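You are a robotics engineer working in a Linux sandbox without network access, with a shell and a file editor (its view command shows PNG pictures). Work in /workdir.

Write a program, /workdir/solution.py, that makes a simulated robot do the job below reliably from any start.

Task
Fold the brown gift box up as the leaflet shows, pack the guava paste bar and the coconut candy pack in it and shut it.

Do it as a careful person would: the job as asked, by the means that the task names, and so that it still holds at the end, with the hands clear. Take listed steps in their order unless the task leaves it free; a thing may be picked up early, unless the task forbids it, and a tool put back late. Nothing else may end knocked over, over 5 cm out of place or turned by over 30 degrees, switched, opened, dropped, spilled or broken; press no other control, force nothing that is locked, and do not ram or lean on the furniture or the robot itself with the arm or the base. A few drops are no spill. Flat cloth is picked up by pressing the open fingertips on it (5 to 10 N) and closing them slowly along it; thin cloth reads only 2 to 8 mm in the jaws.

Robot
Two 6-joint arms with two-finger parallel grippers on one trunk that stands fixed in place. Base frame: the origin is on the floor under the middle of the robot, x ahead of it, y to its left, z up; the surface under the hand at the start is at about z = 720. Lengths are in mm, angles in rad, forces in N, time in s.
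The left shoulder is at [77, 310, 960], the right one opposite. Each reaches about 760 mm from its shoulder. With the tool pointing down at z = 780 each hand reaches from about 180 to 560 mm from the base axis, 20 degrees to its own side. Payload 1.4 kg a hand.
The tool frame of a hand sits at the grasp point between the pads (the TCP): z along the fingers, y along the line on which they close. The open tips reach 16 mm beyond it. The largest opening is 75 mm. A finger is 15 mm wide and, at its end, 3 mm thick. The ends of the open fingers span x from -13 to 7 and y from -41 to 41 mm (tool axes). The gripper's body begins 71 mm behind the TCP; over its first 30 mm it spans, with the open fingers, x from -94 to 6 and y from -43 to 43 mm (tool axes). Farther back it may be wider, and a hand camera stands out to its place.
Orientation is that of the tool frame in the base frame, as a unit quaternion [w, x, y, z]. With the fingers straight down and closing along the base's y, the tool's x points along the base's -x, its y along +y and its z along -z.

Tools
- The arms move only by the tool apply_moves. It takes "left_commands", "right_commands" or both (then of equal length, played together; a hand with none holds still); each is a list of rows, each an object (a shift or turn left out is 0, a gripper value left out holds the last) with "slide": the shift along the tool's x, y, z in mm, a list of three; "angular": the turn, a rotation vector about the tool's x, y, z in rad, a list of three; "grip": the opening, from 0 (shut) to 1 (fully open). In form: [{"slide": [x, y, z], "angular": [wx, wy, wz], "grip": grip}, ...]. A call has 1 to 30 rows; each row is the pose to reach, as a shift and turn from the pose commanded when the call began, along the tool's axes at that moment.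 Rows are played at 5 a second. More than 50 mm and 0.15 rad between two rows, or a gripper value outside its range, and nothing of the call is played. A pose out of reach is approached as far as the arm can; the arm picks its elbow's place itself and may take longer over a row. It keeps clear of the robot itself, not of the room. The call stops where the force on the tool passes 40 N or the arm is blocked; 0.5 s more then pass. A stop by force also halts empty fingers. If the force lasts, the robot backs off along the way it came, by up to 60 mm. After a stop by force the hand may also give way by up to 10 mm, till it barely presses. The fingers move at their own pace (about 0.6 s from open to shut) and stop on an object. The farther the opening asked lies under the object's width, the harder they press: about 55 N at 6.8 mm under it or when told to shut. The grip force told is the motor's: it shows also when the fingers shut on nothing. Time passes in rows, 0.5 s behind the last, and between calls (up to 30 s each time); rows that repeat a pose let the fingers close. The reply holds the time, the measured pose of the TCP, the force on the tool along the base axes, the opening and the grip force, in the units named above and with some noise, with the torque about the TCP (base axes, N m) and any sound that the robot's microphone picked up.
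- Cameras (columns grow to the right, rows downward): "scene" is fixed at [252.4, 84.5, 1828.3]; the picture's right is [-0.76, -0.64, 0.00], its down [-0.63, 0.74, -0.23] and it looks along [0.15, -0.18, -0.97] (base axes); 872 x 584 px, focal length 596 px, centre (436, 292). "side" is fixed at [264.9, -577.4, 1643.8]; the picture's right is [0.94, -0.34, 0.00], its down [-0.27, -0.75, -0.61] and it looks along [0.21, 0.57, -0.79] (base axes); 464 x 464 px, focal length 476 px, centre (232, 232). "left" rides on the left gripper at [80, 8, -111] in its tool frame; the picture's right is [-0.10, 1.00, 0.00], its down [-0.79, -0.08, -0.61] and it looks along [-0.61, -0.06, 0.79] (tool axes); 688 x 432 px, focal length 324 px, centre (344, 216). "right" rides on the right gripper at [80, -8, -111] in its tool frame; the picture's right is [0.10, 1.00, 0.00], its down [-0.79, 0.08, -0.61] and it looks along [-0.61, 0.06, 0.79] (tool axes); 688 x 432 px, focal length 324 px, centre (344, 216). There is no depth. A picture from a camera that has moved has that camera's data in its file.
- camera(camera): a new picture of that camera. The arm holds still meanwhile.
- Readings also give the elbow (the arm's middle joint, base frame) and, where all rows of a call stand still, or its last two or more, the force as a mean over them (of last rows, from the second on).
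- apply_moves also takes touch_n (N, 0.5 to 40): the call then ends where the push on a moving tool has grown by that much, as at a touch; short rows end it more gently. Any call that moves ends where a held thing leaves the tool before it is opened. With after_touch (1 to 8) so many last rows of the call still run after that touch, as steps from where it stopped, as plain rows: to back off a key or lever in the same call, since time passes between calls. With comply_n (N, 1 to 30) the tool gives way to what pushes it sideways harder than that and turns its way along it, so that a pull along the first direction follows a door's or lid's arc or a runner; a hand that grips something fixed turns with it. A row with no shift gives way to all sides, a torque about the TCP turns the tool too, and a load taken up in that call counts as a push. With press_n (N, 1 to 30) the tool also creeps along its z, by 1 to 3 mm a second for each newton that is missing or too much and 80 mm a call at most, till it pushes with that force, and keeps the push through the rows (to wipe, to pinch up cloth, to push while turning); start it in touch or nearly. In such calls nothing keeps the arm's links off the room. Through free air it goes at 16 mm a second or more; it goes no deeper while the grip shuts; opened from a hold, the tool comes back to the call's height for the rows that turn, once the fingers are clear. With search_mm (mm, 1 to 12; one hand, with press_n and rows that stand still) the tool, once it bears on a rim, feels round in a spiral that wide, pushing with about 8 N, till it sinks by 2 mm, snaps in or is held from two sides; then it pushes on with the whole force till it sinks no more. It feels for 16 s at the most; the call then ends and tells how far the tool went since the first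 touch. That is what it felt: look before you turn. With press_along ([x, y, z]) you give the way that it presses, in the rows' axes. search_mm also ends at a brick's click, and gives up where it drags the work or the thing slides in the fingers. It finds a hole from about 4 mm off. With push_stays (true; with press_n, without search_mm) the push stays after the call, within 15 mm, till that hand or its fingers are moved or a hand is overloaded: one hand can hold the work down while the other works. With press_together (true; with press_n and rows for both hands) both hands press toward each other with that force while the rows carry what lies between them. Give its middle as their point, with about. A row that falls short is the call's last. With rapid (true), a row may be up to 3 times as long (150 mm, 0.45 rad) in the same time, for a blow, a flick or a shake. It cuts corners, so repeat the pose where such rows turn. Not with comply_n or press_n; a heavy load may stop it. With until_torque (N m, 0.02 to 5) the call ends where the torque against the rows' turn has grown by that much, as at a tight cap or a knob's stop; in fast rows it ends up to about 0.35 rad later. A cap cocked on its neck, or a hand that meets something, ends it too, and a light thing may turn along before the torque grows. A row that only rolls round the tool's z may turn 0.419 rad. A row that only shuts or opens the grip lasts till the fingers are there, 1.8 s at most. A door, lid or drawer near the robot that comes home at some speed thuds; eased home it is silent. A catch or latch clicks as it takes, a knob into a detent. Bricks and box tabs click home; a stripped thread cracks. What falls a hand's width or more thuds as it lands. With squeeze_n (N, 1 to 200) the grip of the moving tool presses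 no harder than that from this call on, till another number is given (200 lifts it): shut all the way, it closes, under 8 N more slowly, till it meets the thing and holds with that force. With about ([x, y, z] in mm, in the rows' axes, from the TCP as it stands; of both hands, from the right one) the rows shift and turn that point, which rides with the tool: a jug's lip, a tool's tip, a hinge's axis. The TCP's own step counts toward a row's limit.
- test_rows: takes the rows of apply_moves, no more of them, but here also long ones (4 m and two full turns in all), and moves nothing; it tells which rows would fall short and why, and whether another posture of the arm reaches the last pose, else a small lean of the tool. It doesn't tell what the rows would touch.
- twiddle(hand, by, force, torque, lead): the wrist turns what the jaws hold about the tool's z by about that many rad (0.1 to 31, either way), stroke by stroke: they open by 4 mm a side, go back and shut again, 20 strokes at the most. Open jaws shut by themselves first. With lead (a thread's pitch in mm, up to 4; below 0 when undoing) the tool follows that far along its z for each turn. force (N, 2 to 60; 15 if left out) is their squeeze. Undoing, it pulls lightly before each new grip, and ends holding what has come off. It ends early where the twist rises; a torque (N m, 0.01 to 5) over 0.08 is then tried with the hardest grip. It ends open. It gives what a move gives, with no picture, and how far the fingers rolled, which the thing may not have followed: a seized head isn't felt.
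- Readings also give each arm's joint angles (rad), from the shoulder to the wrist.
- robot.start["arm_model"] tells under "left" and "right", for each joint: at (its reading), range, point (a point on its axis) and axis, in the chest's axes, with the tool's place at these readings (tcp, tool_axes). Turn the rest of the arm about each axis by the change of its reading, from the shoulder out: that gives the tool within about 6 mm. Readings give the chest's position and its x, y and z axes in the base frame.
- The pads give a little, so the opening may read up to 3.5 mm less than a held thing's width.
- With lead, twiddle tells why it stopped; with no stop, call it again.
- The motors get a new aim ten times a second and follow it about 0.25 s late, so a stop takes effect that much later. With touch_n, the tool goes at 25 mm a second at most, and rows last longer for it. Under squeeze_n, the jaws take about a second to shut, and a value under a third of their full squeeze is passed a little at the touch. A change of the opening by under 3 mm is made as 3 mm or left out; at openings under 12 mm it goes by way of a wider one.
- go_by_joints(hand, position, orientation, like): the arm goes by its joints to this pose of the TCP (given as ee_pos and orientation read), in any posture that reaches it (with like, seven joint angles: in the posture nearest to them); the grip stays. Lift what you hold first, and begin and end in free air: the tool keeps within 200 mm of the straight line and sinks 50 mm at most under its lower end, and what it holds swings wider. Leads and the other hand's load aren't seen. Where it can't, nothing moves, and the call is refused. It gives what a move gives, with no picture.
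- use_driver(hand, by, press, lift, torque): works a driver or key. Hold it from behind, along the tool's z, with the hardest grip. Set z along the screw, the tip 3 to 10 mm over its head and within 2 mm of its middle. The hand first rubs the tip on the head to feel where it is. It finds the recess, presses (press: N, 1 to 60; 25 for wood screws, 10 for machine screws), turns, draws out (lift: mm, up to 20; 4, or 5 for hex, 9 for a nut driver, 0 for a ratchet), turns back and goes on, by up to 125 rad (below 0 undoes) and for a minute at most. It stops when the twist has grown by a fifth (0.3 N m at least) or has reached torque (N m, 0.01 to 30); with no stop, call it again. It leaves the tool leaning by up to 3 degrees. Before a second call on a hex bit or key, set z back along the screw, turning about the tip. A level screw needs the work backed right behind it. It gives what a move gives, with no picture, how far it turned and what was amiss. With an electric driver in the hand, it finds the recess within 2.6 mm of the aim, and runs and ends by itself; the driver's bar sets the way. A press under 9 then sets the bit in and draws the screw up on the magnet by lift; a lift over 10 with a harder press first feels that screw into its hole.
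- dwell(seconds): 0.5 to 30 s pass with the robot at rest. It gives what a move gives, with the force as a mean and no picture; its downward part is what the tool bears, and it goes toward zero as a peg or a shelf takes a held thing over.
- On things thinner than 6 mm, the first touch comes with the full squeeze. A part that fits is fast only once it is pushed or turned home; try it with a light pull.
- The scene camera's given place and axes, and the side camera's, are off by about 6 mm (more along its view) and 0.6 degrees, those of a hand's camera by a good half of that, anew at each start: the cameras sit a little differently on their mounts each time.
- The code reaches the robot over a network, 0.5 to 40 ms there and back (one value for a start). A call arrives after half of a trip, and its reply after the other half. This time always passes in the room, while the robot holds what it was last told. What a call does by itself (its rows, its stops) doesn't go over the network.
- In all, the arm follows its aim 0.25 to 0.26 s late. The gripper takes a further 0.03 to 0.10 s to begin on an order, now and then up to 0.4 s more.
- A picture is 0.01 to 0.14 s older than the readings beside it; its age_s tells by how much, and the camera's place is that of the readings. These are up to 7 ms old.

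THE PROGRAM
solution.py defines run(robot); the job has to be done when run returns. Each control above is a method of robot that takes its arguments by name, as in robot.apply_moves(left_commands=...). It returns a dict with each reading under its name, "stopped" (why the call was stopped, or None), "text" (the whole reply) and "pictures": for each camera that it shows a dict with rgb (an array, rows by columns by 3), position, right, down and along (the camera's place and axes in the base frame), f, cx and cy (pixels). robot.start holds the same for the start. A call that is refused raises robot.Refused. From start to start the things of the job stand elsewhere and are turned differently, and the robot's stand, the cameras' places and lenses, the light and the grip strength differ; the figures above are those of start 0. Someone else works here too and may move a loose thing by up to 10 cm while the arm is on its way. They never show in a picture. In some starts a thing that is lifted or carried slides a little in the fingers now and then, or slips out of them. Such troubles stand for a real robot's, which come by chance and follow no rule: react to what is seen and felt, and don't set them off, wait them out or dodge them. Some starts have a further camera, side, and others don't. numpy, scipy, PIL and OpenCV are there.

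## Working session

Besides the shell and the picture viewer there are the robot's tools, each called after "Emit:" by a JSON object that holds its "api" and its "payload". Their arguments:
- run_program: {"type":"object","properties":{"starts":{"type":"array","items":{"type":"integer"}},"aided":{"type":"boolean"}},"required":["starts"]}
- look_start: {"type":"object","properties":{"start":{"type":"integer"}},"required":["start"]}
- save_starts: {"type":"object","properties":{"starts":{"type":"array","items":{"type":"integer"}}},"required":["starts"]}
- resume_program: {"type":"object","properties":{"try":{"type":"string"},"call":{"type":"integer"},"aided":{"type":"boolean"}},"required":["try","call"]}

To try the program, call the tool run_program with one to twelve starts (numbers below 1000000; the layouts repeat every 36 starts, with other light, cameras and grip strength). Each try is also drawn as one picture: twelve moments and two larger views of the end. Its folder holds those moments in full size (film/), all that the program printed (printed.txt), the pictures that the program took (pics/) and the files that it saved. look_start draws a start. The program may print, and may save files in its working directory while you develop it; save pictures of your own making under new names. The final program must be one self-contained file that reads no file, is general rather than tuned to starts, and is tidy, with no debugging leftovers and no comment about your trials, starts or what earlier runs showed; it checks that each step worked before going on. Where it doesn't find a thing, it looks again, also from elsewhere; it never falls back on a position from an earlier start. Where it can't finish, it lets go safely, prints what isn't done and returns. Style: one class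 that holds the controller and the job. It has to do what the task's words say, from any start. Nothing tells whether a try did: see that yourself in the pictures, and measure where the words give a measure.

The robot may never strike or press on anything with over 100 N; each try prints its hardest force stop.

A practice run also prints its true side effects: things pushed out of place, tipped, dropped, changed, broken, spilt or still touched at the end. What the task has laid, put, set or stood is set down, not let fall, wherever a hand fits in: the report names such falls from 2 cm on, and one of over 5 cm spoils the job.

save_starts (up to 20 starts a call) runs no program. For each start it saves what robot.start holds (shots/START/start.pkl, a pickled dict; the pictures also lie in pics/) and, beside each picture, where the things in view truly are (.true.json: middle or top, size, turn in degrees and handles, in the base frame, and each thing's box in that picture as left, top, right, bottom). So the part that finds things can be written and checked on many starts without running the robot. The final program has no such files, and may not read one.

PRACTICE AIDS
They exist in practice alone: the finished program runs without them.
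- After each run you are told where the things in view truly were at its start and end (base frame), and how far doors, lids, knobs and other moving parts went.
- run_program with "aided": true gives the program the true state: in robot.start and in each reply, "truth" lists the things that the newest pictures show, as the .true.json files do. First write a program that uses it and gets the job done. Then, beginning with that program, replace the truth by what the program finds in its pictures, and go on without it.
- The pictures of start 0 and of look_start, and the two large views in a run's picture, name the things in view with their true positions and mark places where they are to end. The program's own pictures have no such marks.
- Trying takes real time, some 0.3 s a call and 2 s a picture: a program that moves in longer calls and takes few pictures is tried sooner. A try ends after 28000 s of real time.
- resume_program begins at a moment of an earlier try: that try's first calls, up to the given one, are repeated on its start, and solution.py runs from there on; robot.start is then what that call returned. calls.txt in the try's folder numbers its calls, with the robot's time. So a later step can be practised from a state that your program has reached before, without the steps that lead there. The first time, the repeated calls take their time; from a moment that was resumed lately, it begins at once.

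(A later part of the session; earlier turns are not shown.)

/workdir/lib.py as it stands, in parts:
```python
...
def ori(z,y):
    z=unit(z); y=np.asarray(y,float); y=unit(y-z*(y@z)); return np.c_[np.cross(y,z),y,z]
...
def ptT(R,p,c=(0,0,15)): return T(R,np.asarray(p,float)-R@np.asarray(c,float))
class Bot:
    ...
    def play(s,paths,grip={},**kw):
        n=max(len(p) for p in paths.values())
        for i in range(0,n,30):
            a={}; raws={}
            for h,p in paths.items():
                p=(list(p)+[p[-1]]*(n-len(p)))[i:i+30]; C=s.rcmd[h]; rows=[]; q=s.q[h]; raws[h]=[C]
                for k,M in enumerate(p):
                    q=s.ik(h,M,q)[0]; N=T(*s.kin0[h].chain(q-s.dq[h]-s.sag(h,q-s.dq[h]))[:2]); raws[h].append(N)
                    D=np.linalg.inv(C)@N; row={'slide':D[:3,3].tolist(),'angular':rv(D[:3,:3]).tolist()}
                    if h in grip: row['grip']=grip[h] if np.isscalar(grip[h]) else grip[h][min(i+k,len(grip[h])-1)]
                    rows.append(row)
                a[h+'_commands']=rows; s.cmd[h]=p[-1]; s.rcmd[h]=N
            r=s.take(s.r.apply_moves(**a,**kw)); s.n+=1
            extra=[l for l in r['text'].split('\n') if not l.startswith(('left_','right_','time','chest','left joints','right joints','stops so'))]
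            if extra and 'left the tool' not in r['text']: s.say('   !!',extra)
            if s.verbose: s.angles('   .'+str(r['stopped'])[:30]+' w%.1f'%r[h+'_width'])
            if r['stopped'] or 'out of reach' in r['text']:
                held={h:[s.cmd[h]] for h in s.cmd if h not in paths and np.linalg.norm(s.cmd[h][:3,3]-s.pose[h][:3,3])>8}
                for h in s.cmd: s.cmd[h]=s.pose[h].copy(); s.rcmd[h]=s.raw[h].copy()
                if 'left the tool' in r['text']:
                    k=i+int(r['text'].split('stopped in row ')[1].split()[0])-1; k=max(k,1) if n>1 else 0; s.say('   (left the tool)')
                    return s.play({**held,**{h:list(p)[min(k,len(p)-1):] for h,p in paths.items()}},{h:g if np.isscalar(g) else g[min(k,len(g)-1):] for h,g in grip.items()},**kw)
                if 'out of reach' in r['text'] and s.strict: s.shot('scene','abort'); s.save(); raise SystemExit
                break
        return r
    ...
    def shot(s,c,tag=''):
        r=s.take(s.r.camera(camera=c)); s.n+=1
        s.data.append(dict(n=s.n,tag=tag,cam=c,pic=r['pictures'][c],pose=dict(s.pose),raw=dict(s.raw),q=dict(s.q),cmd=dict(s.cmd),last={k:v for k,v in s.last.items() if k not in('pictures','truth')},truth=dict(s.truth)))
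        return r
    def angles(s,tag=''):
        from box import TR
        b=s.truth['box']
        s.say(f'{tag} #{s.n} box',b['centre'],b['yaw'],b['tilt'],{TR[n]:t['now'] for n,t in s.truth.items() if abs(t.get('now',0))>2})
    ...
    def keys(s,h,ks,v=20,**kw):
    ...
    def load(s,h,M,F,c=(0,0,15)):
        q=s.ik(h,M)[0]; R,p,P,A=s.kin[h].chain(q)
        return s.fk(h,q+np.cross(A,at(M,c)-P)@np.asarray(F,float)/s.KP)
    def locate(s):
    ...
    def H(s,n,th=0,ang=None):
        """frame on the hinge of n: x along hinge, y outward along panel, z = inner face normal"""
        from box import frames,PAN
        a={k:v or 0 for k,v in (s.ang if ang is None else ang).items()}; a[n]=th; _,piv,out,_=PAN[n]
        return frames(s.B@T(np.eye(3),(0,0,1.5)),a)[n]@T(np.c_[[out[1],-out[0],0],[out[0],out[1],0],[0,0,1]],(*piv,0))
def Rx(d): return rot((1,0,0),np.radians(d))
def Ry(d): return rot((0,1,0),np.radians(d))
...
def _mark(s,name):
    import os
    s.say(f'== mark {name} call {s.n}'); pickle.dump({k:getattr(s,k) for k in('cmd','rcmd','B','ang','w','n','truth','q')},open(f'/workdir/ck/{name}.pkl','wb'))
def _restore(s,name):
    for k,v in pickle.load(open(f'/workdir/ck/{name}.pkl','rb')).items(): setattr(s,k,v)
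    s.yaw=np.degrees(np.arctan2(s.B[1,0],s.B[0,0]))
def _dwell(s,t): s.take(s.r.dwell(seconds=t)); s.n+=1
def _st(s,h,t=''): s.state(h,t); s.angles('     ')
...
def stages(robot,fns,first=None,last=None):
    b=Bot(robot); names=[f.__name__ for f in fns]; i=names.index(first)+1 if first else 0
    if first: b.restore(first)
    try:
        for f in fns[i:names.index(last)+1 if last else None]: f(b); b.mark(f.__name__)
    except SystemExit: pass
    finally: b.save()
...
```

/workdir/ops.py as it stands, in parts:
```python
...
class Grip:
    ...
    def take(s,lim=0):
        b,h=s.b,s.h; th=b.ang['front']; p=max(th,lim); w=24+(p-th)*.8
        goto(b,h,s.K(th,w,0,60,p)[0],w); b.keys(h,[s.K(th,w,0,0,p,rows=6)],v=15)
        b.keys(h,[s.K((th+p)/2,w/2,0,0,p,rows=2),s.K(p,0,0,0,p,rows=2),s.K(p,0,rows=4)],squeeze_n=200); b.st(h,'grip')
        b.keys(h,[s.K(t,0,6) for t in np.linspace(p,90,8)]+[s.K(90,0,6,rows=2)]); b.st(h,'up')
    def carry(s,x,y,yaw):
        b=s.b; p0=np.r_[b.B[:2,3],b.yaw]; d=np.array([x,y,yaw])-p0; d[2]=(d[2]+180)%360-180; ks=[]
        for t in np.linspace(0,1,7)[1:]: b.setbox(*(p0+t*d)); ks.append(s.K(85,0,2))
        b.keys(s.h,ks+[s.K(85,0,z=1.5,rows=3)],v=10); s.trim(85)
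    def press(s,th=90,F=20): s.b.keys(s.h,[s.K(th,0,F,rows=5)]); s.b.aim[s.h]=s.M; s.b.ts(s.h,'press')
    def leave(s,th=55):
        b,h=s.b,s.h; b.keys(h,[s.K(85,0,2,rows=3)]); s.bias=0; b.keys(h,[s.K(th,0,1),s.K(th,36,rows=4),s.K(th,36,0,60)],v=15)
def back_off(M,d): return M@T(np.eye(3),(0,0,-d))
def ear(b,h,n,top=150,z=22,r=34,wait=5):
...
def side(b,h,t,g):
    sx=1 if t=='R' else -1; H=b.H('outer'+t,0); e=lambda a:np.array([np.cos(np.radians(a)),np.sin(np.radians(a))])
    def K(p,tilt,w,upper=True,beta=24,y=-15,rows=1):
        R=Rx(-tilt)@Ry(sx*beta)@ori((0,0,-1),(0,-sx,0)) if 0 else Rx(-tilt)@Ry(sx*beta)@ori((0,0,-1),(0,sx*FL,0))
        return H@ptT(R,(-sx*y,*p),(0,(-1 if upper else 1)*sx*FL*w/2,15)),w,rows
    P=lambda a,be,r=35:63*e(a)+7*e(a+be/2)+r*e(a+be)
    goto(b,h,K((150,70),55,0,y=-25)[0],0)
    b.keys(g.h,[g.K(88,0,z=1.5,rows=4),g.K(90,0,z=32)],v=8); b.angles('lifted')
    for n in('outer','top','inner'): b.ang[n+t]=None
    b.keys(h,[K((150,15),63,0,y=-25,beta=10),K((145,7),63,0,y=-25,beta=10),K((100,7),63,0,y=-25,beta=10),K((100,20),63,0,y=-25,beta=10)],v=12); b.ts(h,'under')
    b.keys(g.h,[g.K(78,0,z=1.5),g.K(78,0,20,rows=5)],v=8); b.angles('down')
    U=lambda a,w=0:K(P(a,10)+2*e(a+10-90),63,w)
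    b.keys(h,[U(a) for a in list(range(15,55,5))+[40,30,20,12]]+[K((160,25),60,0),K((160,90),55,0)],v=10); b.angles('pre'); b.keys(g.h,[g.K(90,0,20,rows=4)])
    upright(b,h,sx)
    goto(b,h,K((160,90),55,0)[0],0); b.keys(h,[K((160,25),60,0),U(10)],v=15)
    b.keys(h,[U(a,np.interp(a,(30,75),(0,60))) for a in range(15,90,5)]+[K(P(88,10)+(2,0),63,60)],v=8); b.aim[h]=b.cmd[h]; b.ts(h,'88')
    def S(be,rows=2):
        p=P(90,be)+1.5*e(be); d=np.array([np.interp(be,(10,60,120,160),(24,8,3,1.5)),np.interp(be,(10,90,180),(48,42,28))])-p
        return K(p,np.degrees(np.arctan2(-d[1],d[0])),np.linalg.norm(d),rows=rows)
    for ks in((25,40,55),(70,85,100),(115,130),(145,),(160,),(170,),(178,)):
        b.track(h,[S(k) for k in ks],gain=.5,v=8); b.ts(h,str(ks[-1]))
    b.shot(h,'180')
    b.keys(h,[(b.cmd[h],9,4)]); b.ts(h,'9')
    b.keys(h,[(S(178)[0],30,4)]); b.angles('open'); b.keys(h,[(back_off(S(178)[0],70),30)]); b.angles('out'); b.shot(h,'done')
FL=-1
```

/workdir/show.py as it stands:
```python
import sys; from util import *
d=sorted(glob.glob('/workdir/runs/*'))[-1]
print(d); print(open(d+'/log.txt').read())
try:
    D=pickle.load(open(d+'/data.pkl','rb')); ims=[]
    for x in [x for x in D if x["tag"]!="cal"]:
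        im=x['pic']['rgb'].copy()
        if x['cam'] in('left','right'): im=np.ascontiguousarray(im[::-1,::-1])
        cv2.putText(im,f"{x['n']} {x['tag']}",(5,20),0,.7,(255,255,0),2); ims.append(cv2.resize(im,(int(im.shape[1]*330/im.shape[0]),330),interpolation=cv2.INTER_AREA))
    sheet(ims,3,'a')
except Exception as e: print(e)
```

```bash
cd /workdir; python3 - <<'E'
s=open('lib.py').read()
s=s.replace("open(f'/workdir/ck/{name}.pkl','wb'))","open(f'{name}.pkl','wb'))")
s=s.replace("def _restore(s,name):\n    for k,v in pickle.load(open(f'/workdir/ck/{name}.pkl','rb')).items()","def _restore(s,name):\n    import glob\n    f=f'/workdir/ck/{name}.pkl' if '/' not in name else glob.glob('/workdir/runs/%s_*/%s.pkl'%tuple(name.split('/')))[0]\n    for k,v in pickle.load(open(f,'rb')).items()")
s=s.replace("i=names.index(first)+1 if first else 0","i=names.index(first.split('/')[-1])+1 if first else 0")
open('lib.py','w').write(s)
s=open('ops.py').read()
i=s.index("    for ks in((25,40,55)"); j=s.index("FL=-1")
s=s[:i]+'''    b.K,b.S=K,S
def roll(b,h,t,g):
    sx=1 if t=='R' else -1; H=b.H('outer'+t,0); e=lambda a:np.array([np.cos(np.radians(a)),np.sin(np.radians(a))])
    def K(p,tilt,w,upper=True,beta=24,y=-15,rows=1):
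        R=Rx(-tilt)@Ry(sx*beta)@ori((0,0,-1),(0,sx*FL,0))
        return H@ptT(R,(-sx*y,*p),(0,(-1 if upper else 1)*sx*FL*w/2,15)),w,rows
    P=lambda a,be,r=35:63*e(a)+7*e(a+be/2)+r*e(a+be)
    def S(be,rows=2):
        p=P(90,be)+1.5*e(be)+(0,np.interp(be,(60,120),(0,3))); d=np.array([np.interp(be,(10,60,120,160),(24,8,3,1.5)),np.interp(be,(10,90,180),(48,42,31))])-p
        return K(p,np.degrees(np.arctan2(-d[1],d[0])),np.linalg.norm(d),rows=rows)
    for ks in((25,40,55),(70,85,100),(115,130),(145,160),(172,)):
        b.track(h,[S(k) for k in ks],gain=.5,v=8); b.ts(h,str(ks[-1]))
    M=b.aim[h]=K((-8.5,33),0,10)[0]
    b.keys(h,[(M,0,8)],squeeze_n=SQ); b.ts(h,'squeeze')
    b.keys(g.h,[g.K(91,0,20,rows=4)]); b.angles('front')
    for F in(8,14,20,25):
        b.keys(h,[(b.load(h,M,(0,0,-F)),0,5)]); b.ts(h,'F%d'%F)
    for i in range(5): b.dwell(4); b.ts(h,'wait')
    b.keys(h,[(b.pose[h],0,4)]); b.keys(h,[(b.pose[h],30,4)],squeeze_n=200); b.angles('open'); b.keys(h,[(back_off(b.cmd[h],80),30)]); b.angles('out'); b.shot(h,'done')
SQ=12
'''+s[j:]
open('ops.py','w').write(s)
E
cat > solution.py <<'E'
import sys; sys.path.insert(0,'/workdir')
from ops import *
def back(b): pass
def turn2(b):
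    g=Grip(b,'left',20,1,-5); g.take(); g.carry(445,0,238); g.leave(); b.shot('scene','cal'); b.locate(); b.angles('left')
    g=Grip(b,'left',50,-1,-26); g.take(60); g.carry(430,0,270); g.press(); b.shot('scene','cal'); b.locate()
def ears2(b):
    ear(b,'right','bearR'); b.shot('scene','cal'); b.locate(); ear(b,'right','fearR'); b.shot('scene'); b.locate()
def up(b):
    g=Grip(b,'left',50,-1,-26); side(b,'right','R',g)
def lock2(b):
    g=Grip(b,'left',50,-1,-26); roll(b,'right','R',g); b.shot('scene'); b.locate()
def run(robot): stages(robot,[back,turn2,ears2,up,lock2],'back')
E
python3 dry.py 2>&1| cut -c1-200 | tail -13
```

```text
mark ears2
call 99 ['up:10', 'side:163', 'upright:148', 'keys:122'] right near wingR 2 .. right near wingR 2 1
call 100 ['up:10', 'side:163', 'upright:149', 'keys:122'] right near wingR 0 .. right near wingR -5 4
call 101 ['up:10', 'side:163', 'upright:149', 'keys:122'] right near wingR -7 .. right near wingR 3 2
mark up
call 118 ['lock2:12', 'roll:185', 'keys:122'] right near fearR 4 .. right near fearR 4 1
call 119 ['lock2:12', 'roll:185', 'keys:122'] right near fearR 2 .. right near fearR 0 3
call 120 ['lock2:12', 'roll:185', 'keys:122'] right near fearR 0 .. right near fearR -3 3
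call 121 ['lock2:12', 'roll:185', 'keys:122'] right near fearR -4 .. right near fearR 2 3
call 122 ['lock2:12', 'roll:187', 'keys:122'] right near fearR 2 .. right near fearR 2 2
call 123 ['lock2:12', 'roll:187', 'keys:122'] right near fearR -6 .. right near fearR -6 2
call 124 ['lock2:12', 'roll:187', 'keys:122'] right near fearR 4 .. right near fearR 4 1
mark lock2
```

Emit:
{"api": "resume_program", "payload": {"try": "032_start15", "call": 62, "aided": true}}

```text
start 15: the program ran to its end; ended at 304 s after 76 calls; force stops 0; side effects: sweets box front is still touched; picture: runs/048_start15/film.png
truly, at the start (base frame, mm): brown gift box middle [361.0, -76.0, 721.0], turned -96.0 degrees; guava paste bar middle [310.0, 324.0, 730.0], turned -55.0 degrees; brown gift box inside top [365.0, -77.0, 723.0], turned -96.0 degrees; coconut candy pack middle [317.0, -425.0, 729.0], turned -29.0 degrees; brown gift box left wall top middle [378.0, 78.0, 721.0], turned to -0.0 degrees (shut 90.0, open 0.0); brown gift box left front ear middle [292.0, 40.0, 721.0], turned to -0.0 degrees (shut 90.0, open 0.0); brown gift box left inner wall middle [382.0, 111.0, 721.0], turned to -0.0 degrees (shut 90.0, open 0.0); brown gift box left outer wall middle [374.0, 43.0, 721.0], turned to -0.0 degrees (shut 90.0, open 0.0); brown gift box right outer wall middle [347.0, -195.0, 721.0], turned to -0.0 degrees (shut 90.0, open 0.0); brown gift box right wall top middle [343.0, -230.0, 721.0], turned to -0.0 degrees (shut 90.0, open 0.0); brown gift box right inner wall middle [340.0, -264.0, 721.0], turned to -0.0 degrees (shut 90.0, open 0.0); brown gift box left back ear middle [454.0, 22.0, 721.0], turned to 0.0 degrees (shut 90.0,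 open 0.0); brown gift box right front ear middle [268.0, -174.0, 721.0], turned to -0.0 degrees (shut 90.0, open 0.0); brown gift box right back ear middle [430.0, -192.0, 721.0], turned to 0.0 degrees (shut 90.0, open 0.0); brown gift box front wall middle [279.0, -67.0, 721.0], turned to 0.0 degrees (shut 90.0, open 0.0); brown gift box back wall middle [443.0, -85.0, 721.0], turned to -0.0 degrees (shut 90.0, open 0.0)
truly, at the end (base frame, mm): brown gift box middle [429.0, 3.0, 722.0], turned -89.0 degrees; guava paste bar middle [310.0, 324.0, 730.0], turned -55.0 degrees; brown gift box inside top [433.0, 3.0, 723.0], turned -89.0 degrees; coconut candy pack middle [317.0, -425.0, 729.0], turned -29.0 degrees; brown gift box left front ear middle [375.0, 109.0, 752.0], turned to 0.0 degrees (shut 90.0, open 0.0); brown gift box front wall middle [377.0, 1.0, 753.0], turned to 90.3 degrees (shut 90.0, open 0.0); brown gift box right inner wall middle [431.0, -96.0, 788.0], turned to 70.1 degrees (shut 90.0, open 0.0); brown gift box right front ear middle [402.0, -83.0, 751.0], turned to 88.9 degrees (shut 90.0, open 0.0); brown gift box right wall top middle [431.0, -125.0, 775.0], turned to 38.3 degrees (shut 90.0, open 0.0); brown gift box left outer wall middle [426.0, 123.0, 722.0], turned to 0.3 degrees (shut 90.0, open 0.0); brown gift box right outer wall middle [431.0, -105.0, 746.0], turned to 51.8 degrees (shut 90.0, open 0.0); brown gift box right back ear middle [467.0, -84.0, 756.0], turned to 84.6 degrees (shut 90.0, open 0.0); brown gift box left wall top middle [425.0, 157.0, 722.0], turned to -0.0 degrees (shut 90.0, open 0.0); brown gift box left back ear middle [485.0, 111.0, 751.0], turned to -1.3 degrees (shut 90.0, open 0.0); brown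 gift box back wall middle [487.0, 4.0, 752.0], turned to 77.3 degrees (shut 90.0, open 0.0); brown gift box right lid wing middle [507.0, -96.0, 832.0], turned to 0.1 degrees (shut 90.0, open 0.0)
truly, parts that move: brown gift box left wall top turns from 90 (shut) to 0 (open) degrees: -0 at the start, -0 to -0 on the way, -0 at the end; brown gift box left front ear turns from 90 (shut) to 0 (open) degrees: -0 at the start, -0 to -0 on the way, 0 at the end; brown gift box left inner wall turns from 90 (shut) to 0 (open) degrees: -0 at the start, -0 to -0 on the way, -0 at the end; brown gift box left outer wall turns from 90 (shut) to 0 (open) degrees: -0 at the start, -0 to 0.3 on the way, 0.3 at the end; brown gift box right outer wall turns from 90 (shut) to 0 (open) degrees: -0 at the start, -0 to 90.4 on the way, 51.8 at the end; brown gift box right wall top turns from 90 (shut) to 0 (open) degrees: -0 at the start, -0.1 to 74.4 on the way, 38.3 at the end; brown gift box right inner wall turns from 90 (shut) to 0 (open) degrees: -0 at the start, -0 to 118.5 on the way, 70.1 at the end; brown gift box left back ear turns from 90 (shut) to 0 (open) degrees: 0 at the start, -1.4 to 0 on the way, -1.3 at the end
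```

```bash
cd /workdir; python3 show.py | cut -c1-190 | sed -n '/mark ears2/,$p' | sed "s/'tuck': [0-9.]*//"
```

```text
== mark ears2 call 97
lifted #99 box [431.0, -1.0, 738.0] -89.0 18 {'fearR': 88.9, 'bearR': 84.6, 'front': 70.8, 'back': 67.1, }
under #100 right pt [192.4 -22.6  18.7] off aim [133.9   7.1  -3.3] push [-1.3 -0.6 -0.1] w 0.0
      #100 box [430.0, 1.0, 737.0] -89.0 17 {'outerR': 5.4, 'topR': 2.9, 'innerR': 2.5, 'fearR': 88.9, 'bearR': 84.5, 'front': 71.6, 'back': 67.1, }
down #101 box [429.0, 3.0, 722.0] -88.0 0 {'outerR': 10.4, 'topR': 6.1, 'innerR': 5.4, 'fearR': 88.9, 'bearR': 84.5, 'front': 77.4, 'back': 67.4, }
pre #103 box [429.0, 3.0, 722.0] -88.0 0 {'outerR': 17.3, 'fearR': 88.9, 'bearR': 84.5, 'front': 77.1, 'back': 67.4, }
upright #107 right pt [77.2 61.5 29.8] off aim [ 1.2  3.6 -4. ] push [ 0.9 -1.3  0.7] w 0.0
      #107 box [429.0, 3.0, 722.0] -89.0 1 {'outerR': 17.3, 'fearR': 88.9, 'bearR': 84.5, 'front': 90.4, 'back': 91.5, }
rel #108 box [429.0, 3.0, 721.0] -89.0 0 {'outerR': 17.2, 'fearR': 88.9, 'bearR': 84.5, 'front': 89.5, 'back': 77.3, }
88 #111 right pt [101.9 -14.6  80. ] off aim [1.3 0.4 0.6] push [-1.7  0.8 -0. ] w 60.0
      #111 box [429.0, 3.0, 721.0] -89.0 0 {'outerR': 87.5, 'topR': 5.4, 'innerR': 4.4, 'fearR': 89.3, 'bearR': 88.7, 'front': 89.6, 'back': 76.9, }
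== mark up call 111
55 #114 right pt [ 79.5 -14.2  69.2] off aim [2.2 0.8 0.1] push [-2.4  0.7 -1.8] w 61.0
      #114 box [429.0, 3.0, 721.0] -89.0 0 {'outerR': 90.4, 'topR': 38.1, 'innerR': 12.7, 'fearR': 90.1, 'bearR': 90.2, 'front': 89.6, 'back': 76.9, }
100 #117 right pt [ 69.3 -13.8  58.1] off aim [-1.   1.2  3.7] push [-1.2  1.  -3. ] w 51.0
      #117 box [429.0, 3.0, 721.0] -89.0 0 {'outerR': 90.4, 'topR': 67.5, 'innerR': 21.7, 'fearR': 90.1, 'bearR': 94.9, 'front': 89.6, 'back': 77.2, }
130 #119 right pt [ 69.5 -12.7  51.3] off aim [-2.8  2.3  7.5] push [-1.4  2.1 -6.3] w 38.0
      #119 box [429.0, 3.0, 721.0] -89.0 0 {'outerR': 90.4, 'topR': 74.4, 'innerR': 38.2, 'fearR': 90.0, 'bearR': 98.0, 'front': 89.6, 'back': 77.6, }
160 #121 right pt [ 76.4 -10.7  42.1] off aim [-2.2  4.3  6.5] push [-0.4  1.  -5.4] w 22.0
      #121 box [429.0, 3.0, 721.0] -89.0 0 {'outerR': 90.0, 'topR': 67.6, 'innerR': 85.6, 'fearR': 89.5, 'bearR': 93.0, 'front': 89.6, 'back': 77.6, }
172 #122 right pt [ 80.  -10.7  41.1] off aim [-2.1  4.3  7.6] push [-0.2  1.5 -6.3] w 13.2
      #122 box [429.0, 3.0, 721.0] -89.0 0 {'outerR': 90.1, 'topR': 65.4, 'innerR': 104.3, 'fearR': 89.6, 'bearR': 91.5, 'front': 89.5, 'back': 77.7, }
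squeeze #123 right pt [ 81.6 -10.2  41.5] off aim [-2.9  4.8  7. ] push [-0.3  0.8 -3.3] w 10.5
      #123 box [429.0, 3.0, 721.0] -89.0 0 {'outerR': 90.0, 'topR': 62.9, 'innerR': 112.5, 'fearR': 89.6, 'bearR': 90.4, 'front': 89.6, 'back': 78.2, }
front #124 box [429.0, 3.0, 721.0] -89.0 0 {'outerR': 90.1, 'topR': 62.6, 'innerR': 113.3, 'fearR': 89.6, 'bearR': 90.4, 'front': 90.1, 'back': 78.4, }
F8 #125 right pt [ 82.5 -11.4  39.7] off aim [-2.   3.6  5.2] push [ -0.2   0.6 -10.4] w 9.0
      #125 box [429.0, 3.0, 721.0] -89.0 0 {'outerR': 90.3, 'topR': 61.3, 'innerR': 118.1, 'fearR': 89.9, 'bearR': 90.0, 'front': 90.1, 'back': 78.7, }
F14 #126 right pt [ 82.7 -12.9  37.9] off aim [-1.8  2.1  3.4] push [ -0.2   0.5 -15.6] w 8.8
      #126 box [429.0, 3.0, 721.0] -89.0 0 {'outerR': 90.4, 'topR': 61.1, 'innerR': 118.5, 'fearR': 89.9, 'bearR': 90.0, 'front': 90.1, 'back': 78.9, }
F20 #127 right pt [ 82.6 -14.8  30.6] off aim [-1.9  0.2 -3.9] push [  0.4  -1.3 -17.1] w 9.0
      #127 box [429.0, 3.0, 721.0] -89.0 0 {'outerR': 90.4, 'topR': 61.2, 'innerR': 118.4, 'fearR': 89.9, 'bearR': 90.0, 'front': 90.1, 'back': 79.1, }
F25 #128 right pt [ 84.1 -18.6  22.6] off aim [ -0.4  -3.6 -11.9] push [  1.2  -2.6 -17.7] w 9.0
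      #128 box [429.0, 3.0, 721.0] -89.0 0 {'outerR': 90.3, 'topR': 61.5, 'innerR': 118.1, 'fearR': 89.9, 'bearR': 89.9, 'front': 90.2, 'back': 79.2, }
wait #129 right pt [ 84.1 -18.6  22.1] off aim [ -0.4  -3.6 -12.4] push [  1.2  -2.7 -17.3] w 9.0
      #129 box [429.0, 3.0, 721.0] -89.0 0 {'outerR': 90.3, 'topR': 63.0, 'innerR': 116.7, 'fearR': 89.8, 'bearR': 89.8, 'front': 90.2, 'back': 79.9, }
wait #130 right pt [ 84.1 -18.8  21.9] off aim [ -0.4  -3.8 -12.6] push [  1.2  -2.7 -17.3] w 9.0
      #130 box [429.0, 3.0, 721.0] -89.0 0 {'outerR': 90.2, 'topR': 64.2, 'innerR': 115.6, 'fearR': 89.7, 'bearR': 89.8, 'front': 90.2, 'back': 80.2, }
wait #131 right pt [ 84.2 -18.9  21.7] off aim [ -0.3  -3.9 -12.8] push [  1.3  -2.8 -17.2] w 9.0
      #131 box [429.0, 3.0, 721.0] -89.0 0 {'outerR': 90.2, 'topR': 65.3, 'innerR': 114.5, 'fearR': 89.7, 'bearR': 89.7, 'front': 90.2, 'back': 80.4, }
wait #132 right pt [ 84.2 -18.9  21.6] off aim [ -0.3  -3.9 -12.9] push [  1.3  -2.8 -17.1] w 9.0
      #132 box [429.0, 3.0, 721.0] -89.0 0 {'outerR': 90.1, 'topR': 66.3, 'innerR': 113.6, 'fearR': 89.6, 'bearR': 89.7, 'front': 90.2, 'back': 80.5, }
wait #133 right pt [ 84.3 -19.1  21.5] off aim [ -0.2  -4.1 -13. ] push [  1.3  -2.8 -17.1] w 9.0
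      #133 box [429.0, 3.0, 721.0] -89.0 0 {'outerR': 90.1, 'topR': 67.1, 'innerR': 112.8, 'fearR': 89.6, 'bearR': 89.6, 'front': 90.2, 'back': 80.7, }
open #135 box [429.0, 3.0, 721.0] -89.0 0 {'outerR': 88.9, 'topR': 58.4, 'innerR': 101.6, 'fearR': 89.4, 'bearR': 89.2, 'front': 90.2, 'back': 80.5, }
out #136 box [429.0, 3.0, 722.0] -89.0 0 {'outerR': 51.8, 'topR': 38.3, 'innerR': 70.1, 'fearR': 88.9, 'bearR': 84.6, 'front': 90.3, 'back': 77.3, }
== mark lock2 call 138
```

```bash
cd /workdir; python3 - <<'E'
s=open('ops.py').read()
s=s.replace("    for ks in((25,40,55),(70,85,100),(115,130),(145,160),(172,)):","    b.keys(g.h,[g.K(78,0,20,rows=4)]); b.angles('front')\n    for ks in((25,40,55),(70,85,100),(115,130),(145,160),(172,)):")
s=s.replace("b.keys(g.h,[g.K(91,0,20,rows=4)]); b.angles('front')","b.keys(g.h,[g.K(91,0,20,rows=6)]); b.angles('front')").replace("for F in(8,14,20,25):","for F in(6,9,12,15,18,21):").replace("range(5): b.dwell(4)","range(1): b.dwell(2)")
open('ops.py','w').write(s)
s=open('lib.py').read()
s=s.replace("if extra and 'left the tool' not in r['text']: s.say","extra=[l for l in extra if not l.startswith(('stopped in row',))]\n            if extra: s.say")
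open('lib.py','w').write(s)
E
sed -i "s/\],'back')/],'ears2')/" solution.py; python3 dry.py 2>&1| cut -c1-200 | tail -1
```

```text
mark lock2
```

Emit:
{"api": "resume_program", "payload": {"try": "047_start15", "call": 101, "aided": true}}

```text
start 15: the program crashed; ended at 278 s after 27 calls; force stops 0; side effects: sweets box front is still touched; sweets box right side is still touched; sweets box right inner is still touched; picture: runs/049_start15/film.png
truly, at the start (base frame, mm): brown gift box middle [361.0, -76.0, 721.0], turned -96.0 degrees; guava paste bar middle [310.0, 324.0, 730.0], turned -55.0 degrees; brown gift box inside top [365.0, -77.0, 723.0], turned -96.0 degrees; coconut candy pack middle [317.0, -425.0, 729.0], turned -29.0 degrees; brown gift box left wall top middle [378.0, 78.0, 721.0], turned to -0.0 degrees (shut 90.0, open 0.0); brown gift box left front ear middle [292.0, 40.0, 721.0], turned to -0.0 degrees (shut 90.0, open 0.0); brown gift box left inner wall middle [382.0, 111.0, 721.0], turned to -0.0 degrees (shut 90.0, open 0.0); brown gift box left outer wall middle [374.0, 43.0, 721.0], turned to -0.0 degrees (shut 90.0, open 0.0); brown gift box right outer wall middle [347.0, -195.0, 721.0], turned to -0.0 degrees (shut 90.0, open 0.0); brown gift box right wall top middle [343.0, -230.0, 721.0], turned to -0.0 degrees (shut 90.0, open 0.0); brown gift box right inner wall middle [340.0, -264.0, 721.0], turned to -0.0 degrees (shut 90.0, open 0.0); brown gift box left back ear middle [454.0, 22.0, 721.0], turned to 0.0 degrees (shut 90.0, open 0.0); brown gift box right front ear middle [268.0, -174.0, 721.0], turned to -0.0 degrees (shut 90.0, open 0.0); brown gift box right back ear middle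 [430.0, -192.0, 721.0], turned to 0.0 degrees (shut 90.0, open 0.0); brown gift box front wall middle [279.0, -67.0, 721.0], turned to 0.0 degrees (shut 90.0, open 0.0); brown gift box back wall middle [443.0, -85.0, 721.0], turned to -0.0 degrees (shut 90.0, open 0.0)
truly, at the end (base frame, mm): brown gift box middle [434.0, 2.0, 723.0], turned -89.0 degrees; guava paste bar middle [310.0, 324.0, 730.0], turned -55.0 degrees; brown gift box inside top [438.0, 2.0, 724.0], turned -89.0 degrees; coconut candy pack middle [317.0, -425.0, 729.0], turned -29.0 degrees; brown gift box right wall top middle [436.0, -83.0, 788.0], turned to 60.1 degrees (shut 90.0, open 0.0); brown gift box right front ear middle [400.0, -84.0, 758.0], turned to 89.3 degrees (shut 90.0, open 0.0); brown gift box right inner wall middle [436.0, -75.0, 760.0], turned to 108.9 degrees (shut 90.0, open 0.0); brown gift box right outer wall middle [436.0, -86.0, 755.0], turned to 89.5 degrees (shut 90.0, open 0.0); brown gift box left front ear middle [373.0, 108.0, 751.0], turned to 0.0 degrees (shut 90.0, open 0.0); brown gift box right back ear middle [468.0, -82.0, 756.0], turned to 89.4 degrees (shut 90.0, open 0.0); brown gift box front wall middle [375.0, 1.0, 753.0], turned to 77.0 degrees (shut 90.0, open 0.0); brown gift box right lid wing middle [500.0, -96.0, 836.0], turned to 0.1 degrees (shut 90.0, open 0.0); brown gift box left outer wall middle [431.0, 122.0, 722.0], turned to 0.1 degrees (shut 90.0, open 0.0); brown gift box back wall middle [488.0, 4.0, 755.0], turned to 84.0 degrees (shut 90.0, open 0.0); brown gift box left wall top middle [430.0, 157.0, 722.0], turned to 0.0 degrees (shut 90.0, open 0.0); brown gift box lid middle [497.0, 4.0, 835.0], turned to -0.3 degrees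 (shut 90.0, open 0.0)
truly, parts that move: brown gift box left wall top turns from 90 (shut) to 0 (open) degrees: -0 at the start, -0 to -0 on the way, 0 at the end; brown gift box left front ear turns from 90 (shut) to 0 (open) degrees: -0 at the start, -0 to -0 on the way, 0 at the end; brown gift box left inner wall turns from 90 (shut) to 0 (open) degrees: -0 at the start, -0 to -0 on the way, -0 at the end; brown gift box left outer wall turns from 90 (shut) to 0 (open) degrees: -0 at the start, -0 to 0.4 on the way, 0.1 at the end; brown gift box right outer wall turns from 90 (shut) to 0 (open) degrees: -0 at the start, -0 to 91 on the way, 89.5 at the end; brown gift box right wall top turns from 90 (shut) to 0 (open) degrees: -0 at the start, -0 to 74.5 on the way, 60.1 at the end; brown gift box right inner wall turns from 90 (shut) to 0 (open) degrees: -0 at the start, -0 to 108.9 on the way, 108.9 at the end; brown gift box left back ear turns from 90 (shut) to 0 (open) degrees: 0 at the start, -10.4 to 0 on the way, -9.2 at the end
Traceback (most recent call last):
  File "solution.py", line 13, in run
    def run(robot): stages(robot,[back,turn2,ears2,up,lock2],'ears2')
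                    ~~~~~~^^^^^^^^^^^^^^^^^^^^^^^^^^^^^^^^^^^^^^^^^^^
  File "/workdir/lib.py", line 179, in stages
    for f in fns[i:names.index(last)+1 if last else None]: f(b); b.mark(f.__name__)
                                                           ~^^^
  File "solution.py", line 12, in lock2
    g=Grip(b,'left',50,-1,-26); roll(b,'right','R',g); b.shot('scene'); b.locate()
                                ~~~~^^^^^^^^^^^^^^^^^
  File "/workdir/ops.py", line 181, in roll
    b.track(h,[S(k) for k in ks],gain=.5,v=8); b.ts(h,str(ks[-1]))
    ~~~~~~~^^^^^^^^^^^^^^^^^^^^^^^^^^^^^^^^^^
  File "/workdir/lib.py", line 191, in _track
    r=s.keys(h,[(s.fk(h,s.ik(h,M)[0]+dq),w,*n)],v=v,**kw); s.aim[h]=M
  File "/workdir/lib.py", line 123, in keys
    return s.play({h:p},{h:g},**kw)
           ~~~~~~^^^^^^^^^^^^^^^^^^
  File "/workdir/lib.py", line 79, in play
    return s.play({**held,**{h:list(p)[min(k,len(p)-1):] for h,p in paths.items()}},{h:g if np.isscalar(g) else g[min(k,len(g)-1):] for h,g in grip.items()},**kw)
           ~~~~~~^^^^^^^^^^^^^^^^^^^^^^^^^^^^^^^^^^^^^^^^^^^^^^^^^^^^^^^^^^^^^^^^^^^^^^^^^^^^^^^^^^^^^^^^^^^^^^^^^^^^^^^^^^^^^^^^^^^^^^^^^^^^^^^^^^^^^^^^^^^^^^^^^
  File "/workdir/lib.py", line 69, in play
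    r=s.take(s.r.apply_moves(**a,**kw)); s.n+=1
             ~~~~~~~~~~~~~~~^^^^^^^^^^
Refused: row 1 steps farther than a row can; nothing moved
```

```bash
cd /workdir; python3 show.py | cut -c1-220 | sed -n '/mark up/,$p' | sed "s/'tuck': [0-9.]*//;s/'bearL': [-0-9.]*//"
```

```text
== mark up call 115
front #116 box [431.0, 4.0, 722.0] -88.0 0 {'outerR': 87.5, 'topR': 5.5, 'innerR': 4.4, , 'fearR': 88.7, 'bearR': 89.0, 'front': 77.1, 'back': 84.4, }
55 #119 right pt [ 79.4 -14.   69.8] off aim [2.1 1.  0.8] push [-2.3  0.5 -2.2] w 61.0
      #119 box [431.0, 4.0, 721.0] -88.0 0 {'outerR': 90.9, 'topR': 36.4, 'innerR': 12.5, , 'fearR': 92.7, 'bearR': 96.7, 'front': 76.9, 'back': 84.3, }
100 #122 right pt [ 69.1 -13.6  57.4] off aim [-1.2  1.4  3.1] push [-0.9  0.5 -2.3] w 50.8
      #122 box [431.0, 4.0, 722.0] -88.0 0 {'outerR': 90.6, 'topR': 69.1, 'innerR': 21.0, , 'fearR': 96.5, 'bearR': 93.2, 'front': 76.9, 'back': 84.2, }
130 #124 right pt [ 69.5 -12.5  51.2] off aim [-2.8  2.5  7.4] push [-1.7  2.3 -6.3] w 38.0
      #124 box [431.0, 4.0, 721.0] -88.0 0 {'outerR': 90.5, 'topR': 72.9, 'innerR': 40.2, , 'fearR': 98.6, 'bearR': 91.8, 'front': 76.9, 'back': 84.1, }
160 #126 right pt [ 77.2 -10.6  41.3] off aim [-1.4  4.4  5.6] push [-0.7  1.1 -4.9] w 20.5
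      #126 box [431.0, 4.0, 721.0] -88.0 0 {'outerR': 89.6, 'topR': 63.9, 'innerR': 92.9, , 'fearR': 91.1, 'bearR': 89.4, 'front': 76.8, 'back': 84.0, }
   (left the tool)

max() iterable argument is empty
```

```bash
cd /workdir; ls; wc -l *.py; cat solution.py
```

```text
__pycache__
box.py
cal.py
cal2.py
cal3.py
cal4.py
ck
dry.py
fake.py
geo.py
kin.py
lib.py
ops.py
pics
reach.py
runs
shots
show.py
solution.py
start0
summ.py
t.py
tips.py
util.py
v
   76 box.py
    9 cal.py
   30 cal2.py
   33 cal3.py
   36 cal4.py
   32 dry.py
   10 fake.py
   57 geo.py
   29 kin.py
  196 lib.py
  190 ops.py
   16 reach.py
   11 show.py
   13 solution.py
    9 summ.py
    6 t.py
   44 tips.py
   26 util.py
  823 total
import sys; sys.path.insert(0,'/workdir')
from ops import *
def back(b): pass
def turn2(b):
    g=Grip(b,'left',20,1,-5); g.take(); g.carry(445,0,238); g.leave(); b.shot('scene','cal'); b.locate(); b.angles('left')
    g=Grip(b,'left',50,-1,-26); g.take(60); g.carry(430,0,270); g.press(); b.shot('scene','cal'); b.locate()
def ears2(b):
    ear(b,'right','bearR'); b.shot('scene','cal'); b.locate(); ear(b,'right','fearR'); b.shot('scene'); b.locate()
def up(b):
    g=Grip(b,'left',50,-1,-26); side(b,'right','R',g)
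def lock2(b):
    g=Grip(b,'left',50,-1,-26); roll(b,'right','R',g); b.shot('scene'); b.locate()
def run(robot): stages(robot,[back,turn2,ears2,up,lock2],'ears2')
```

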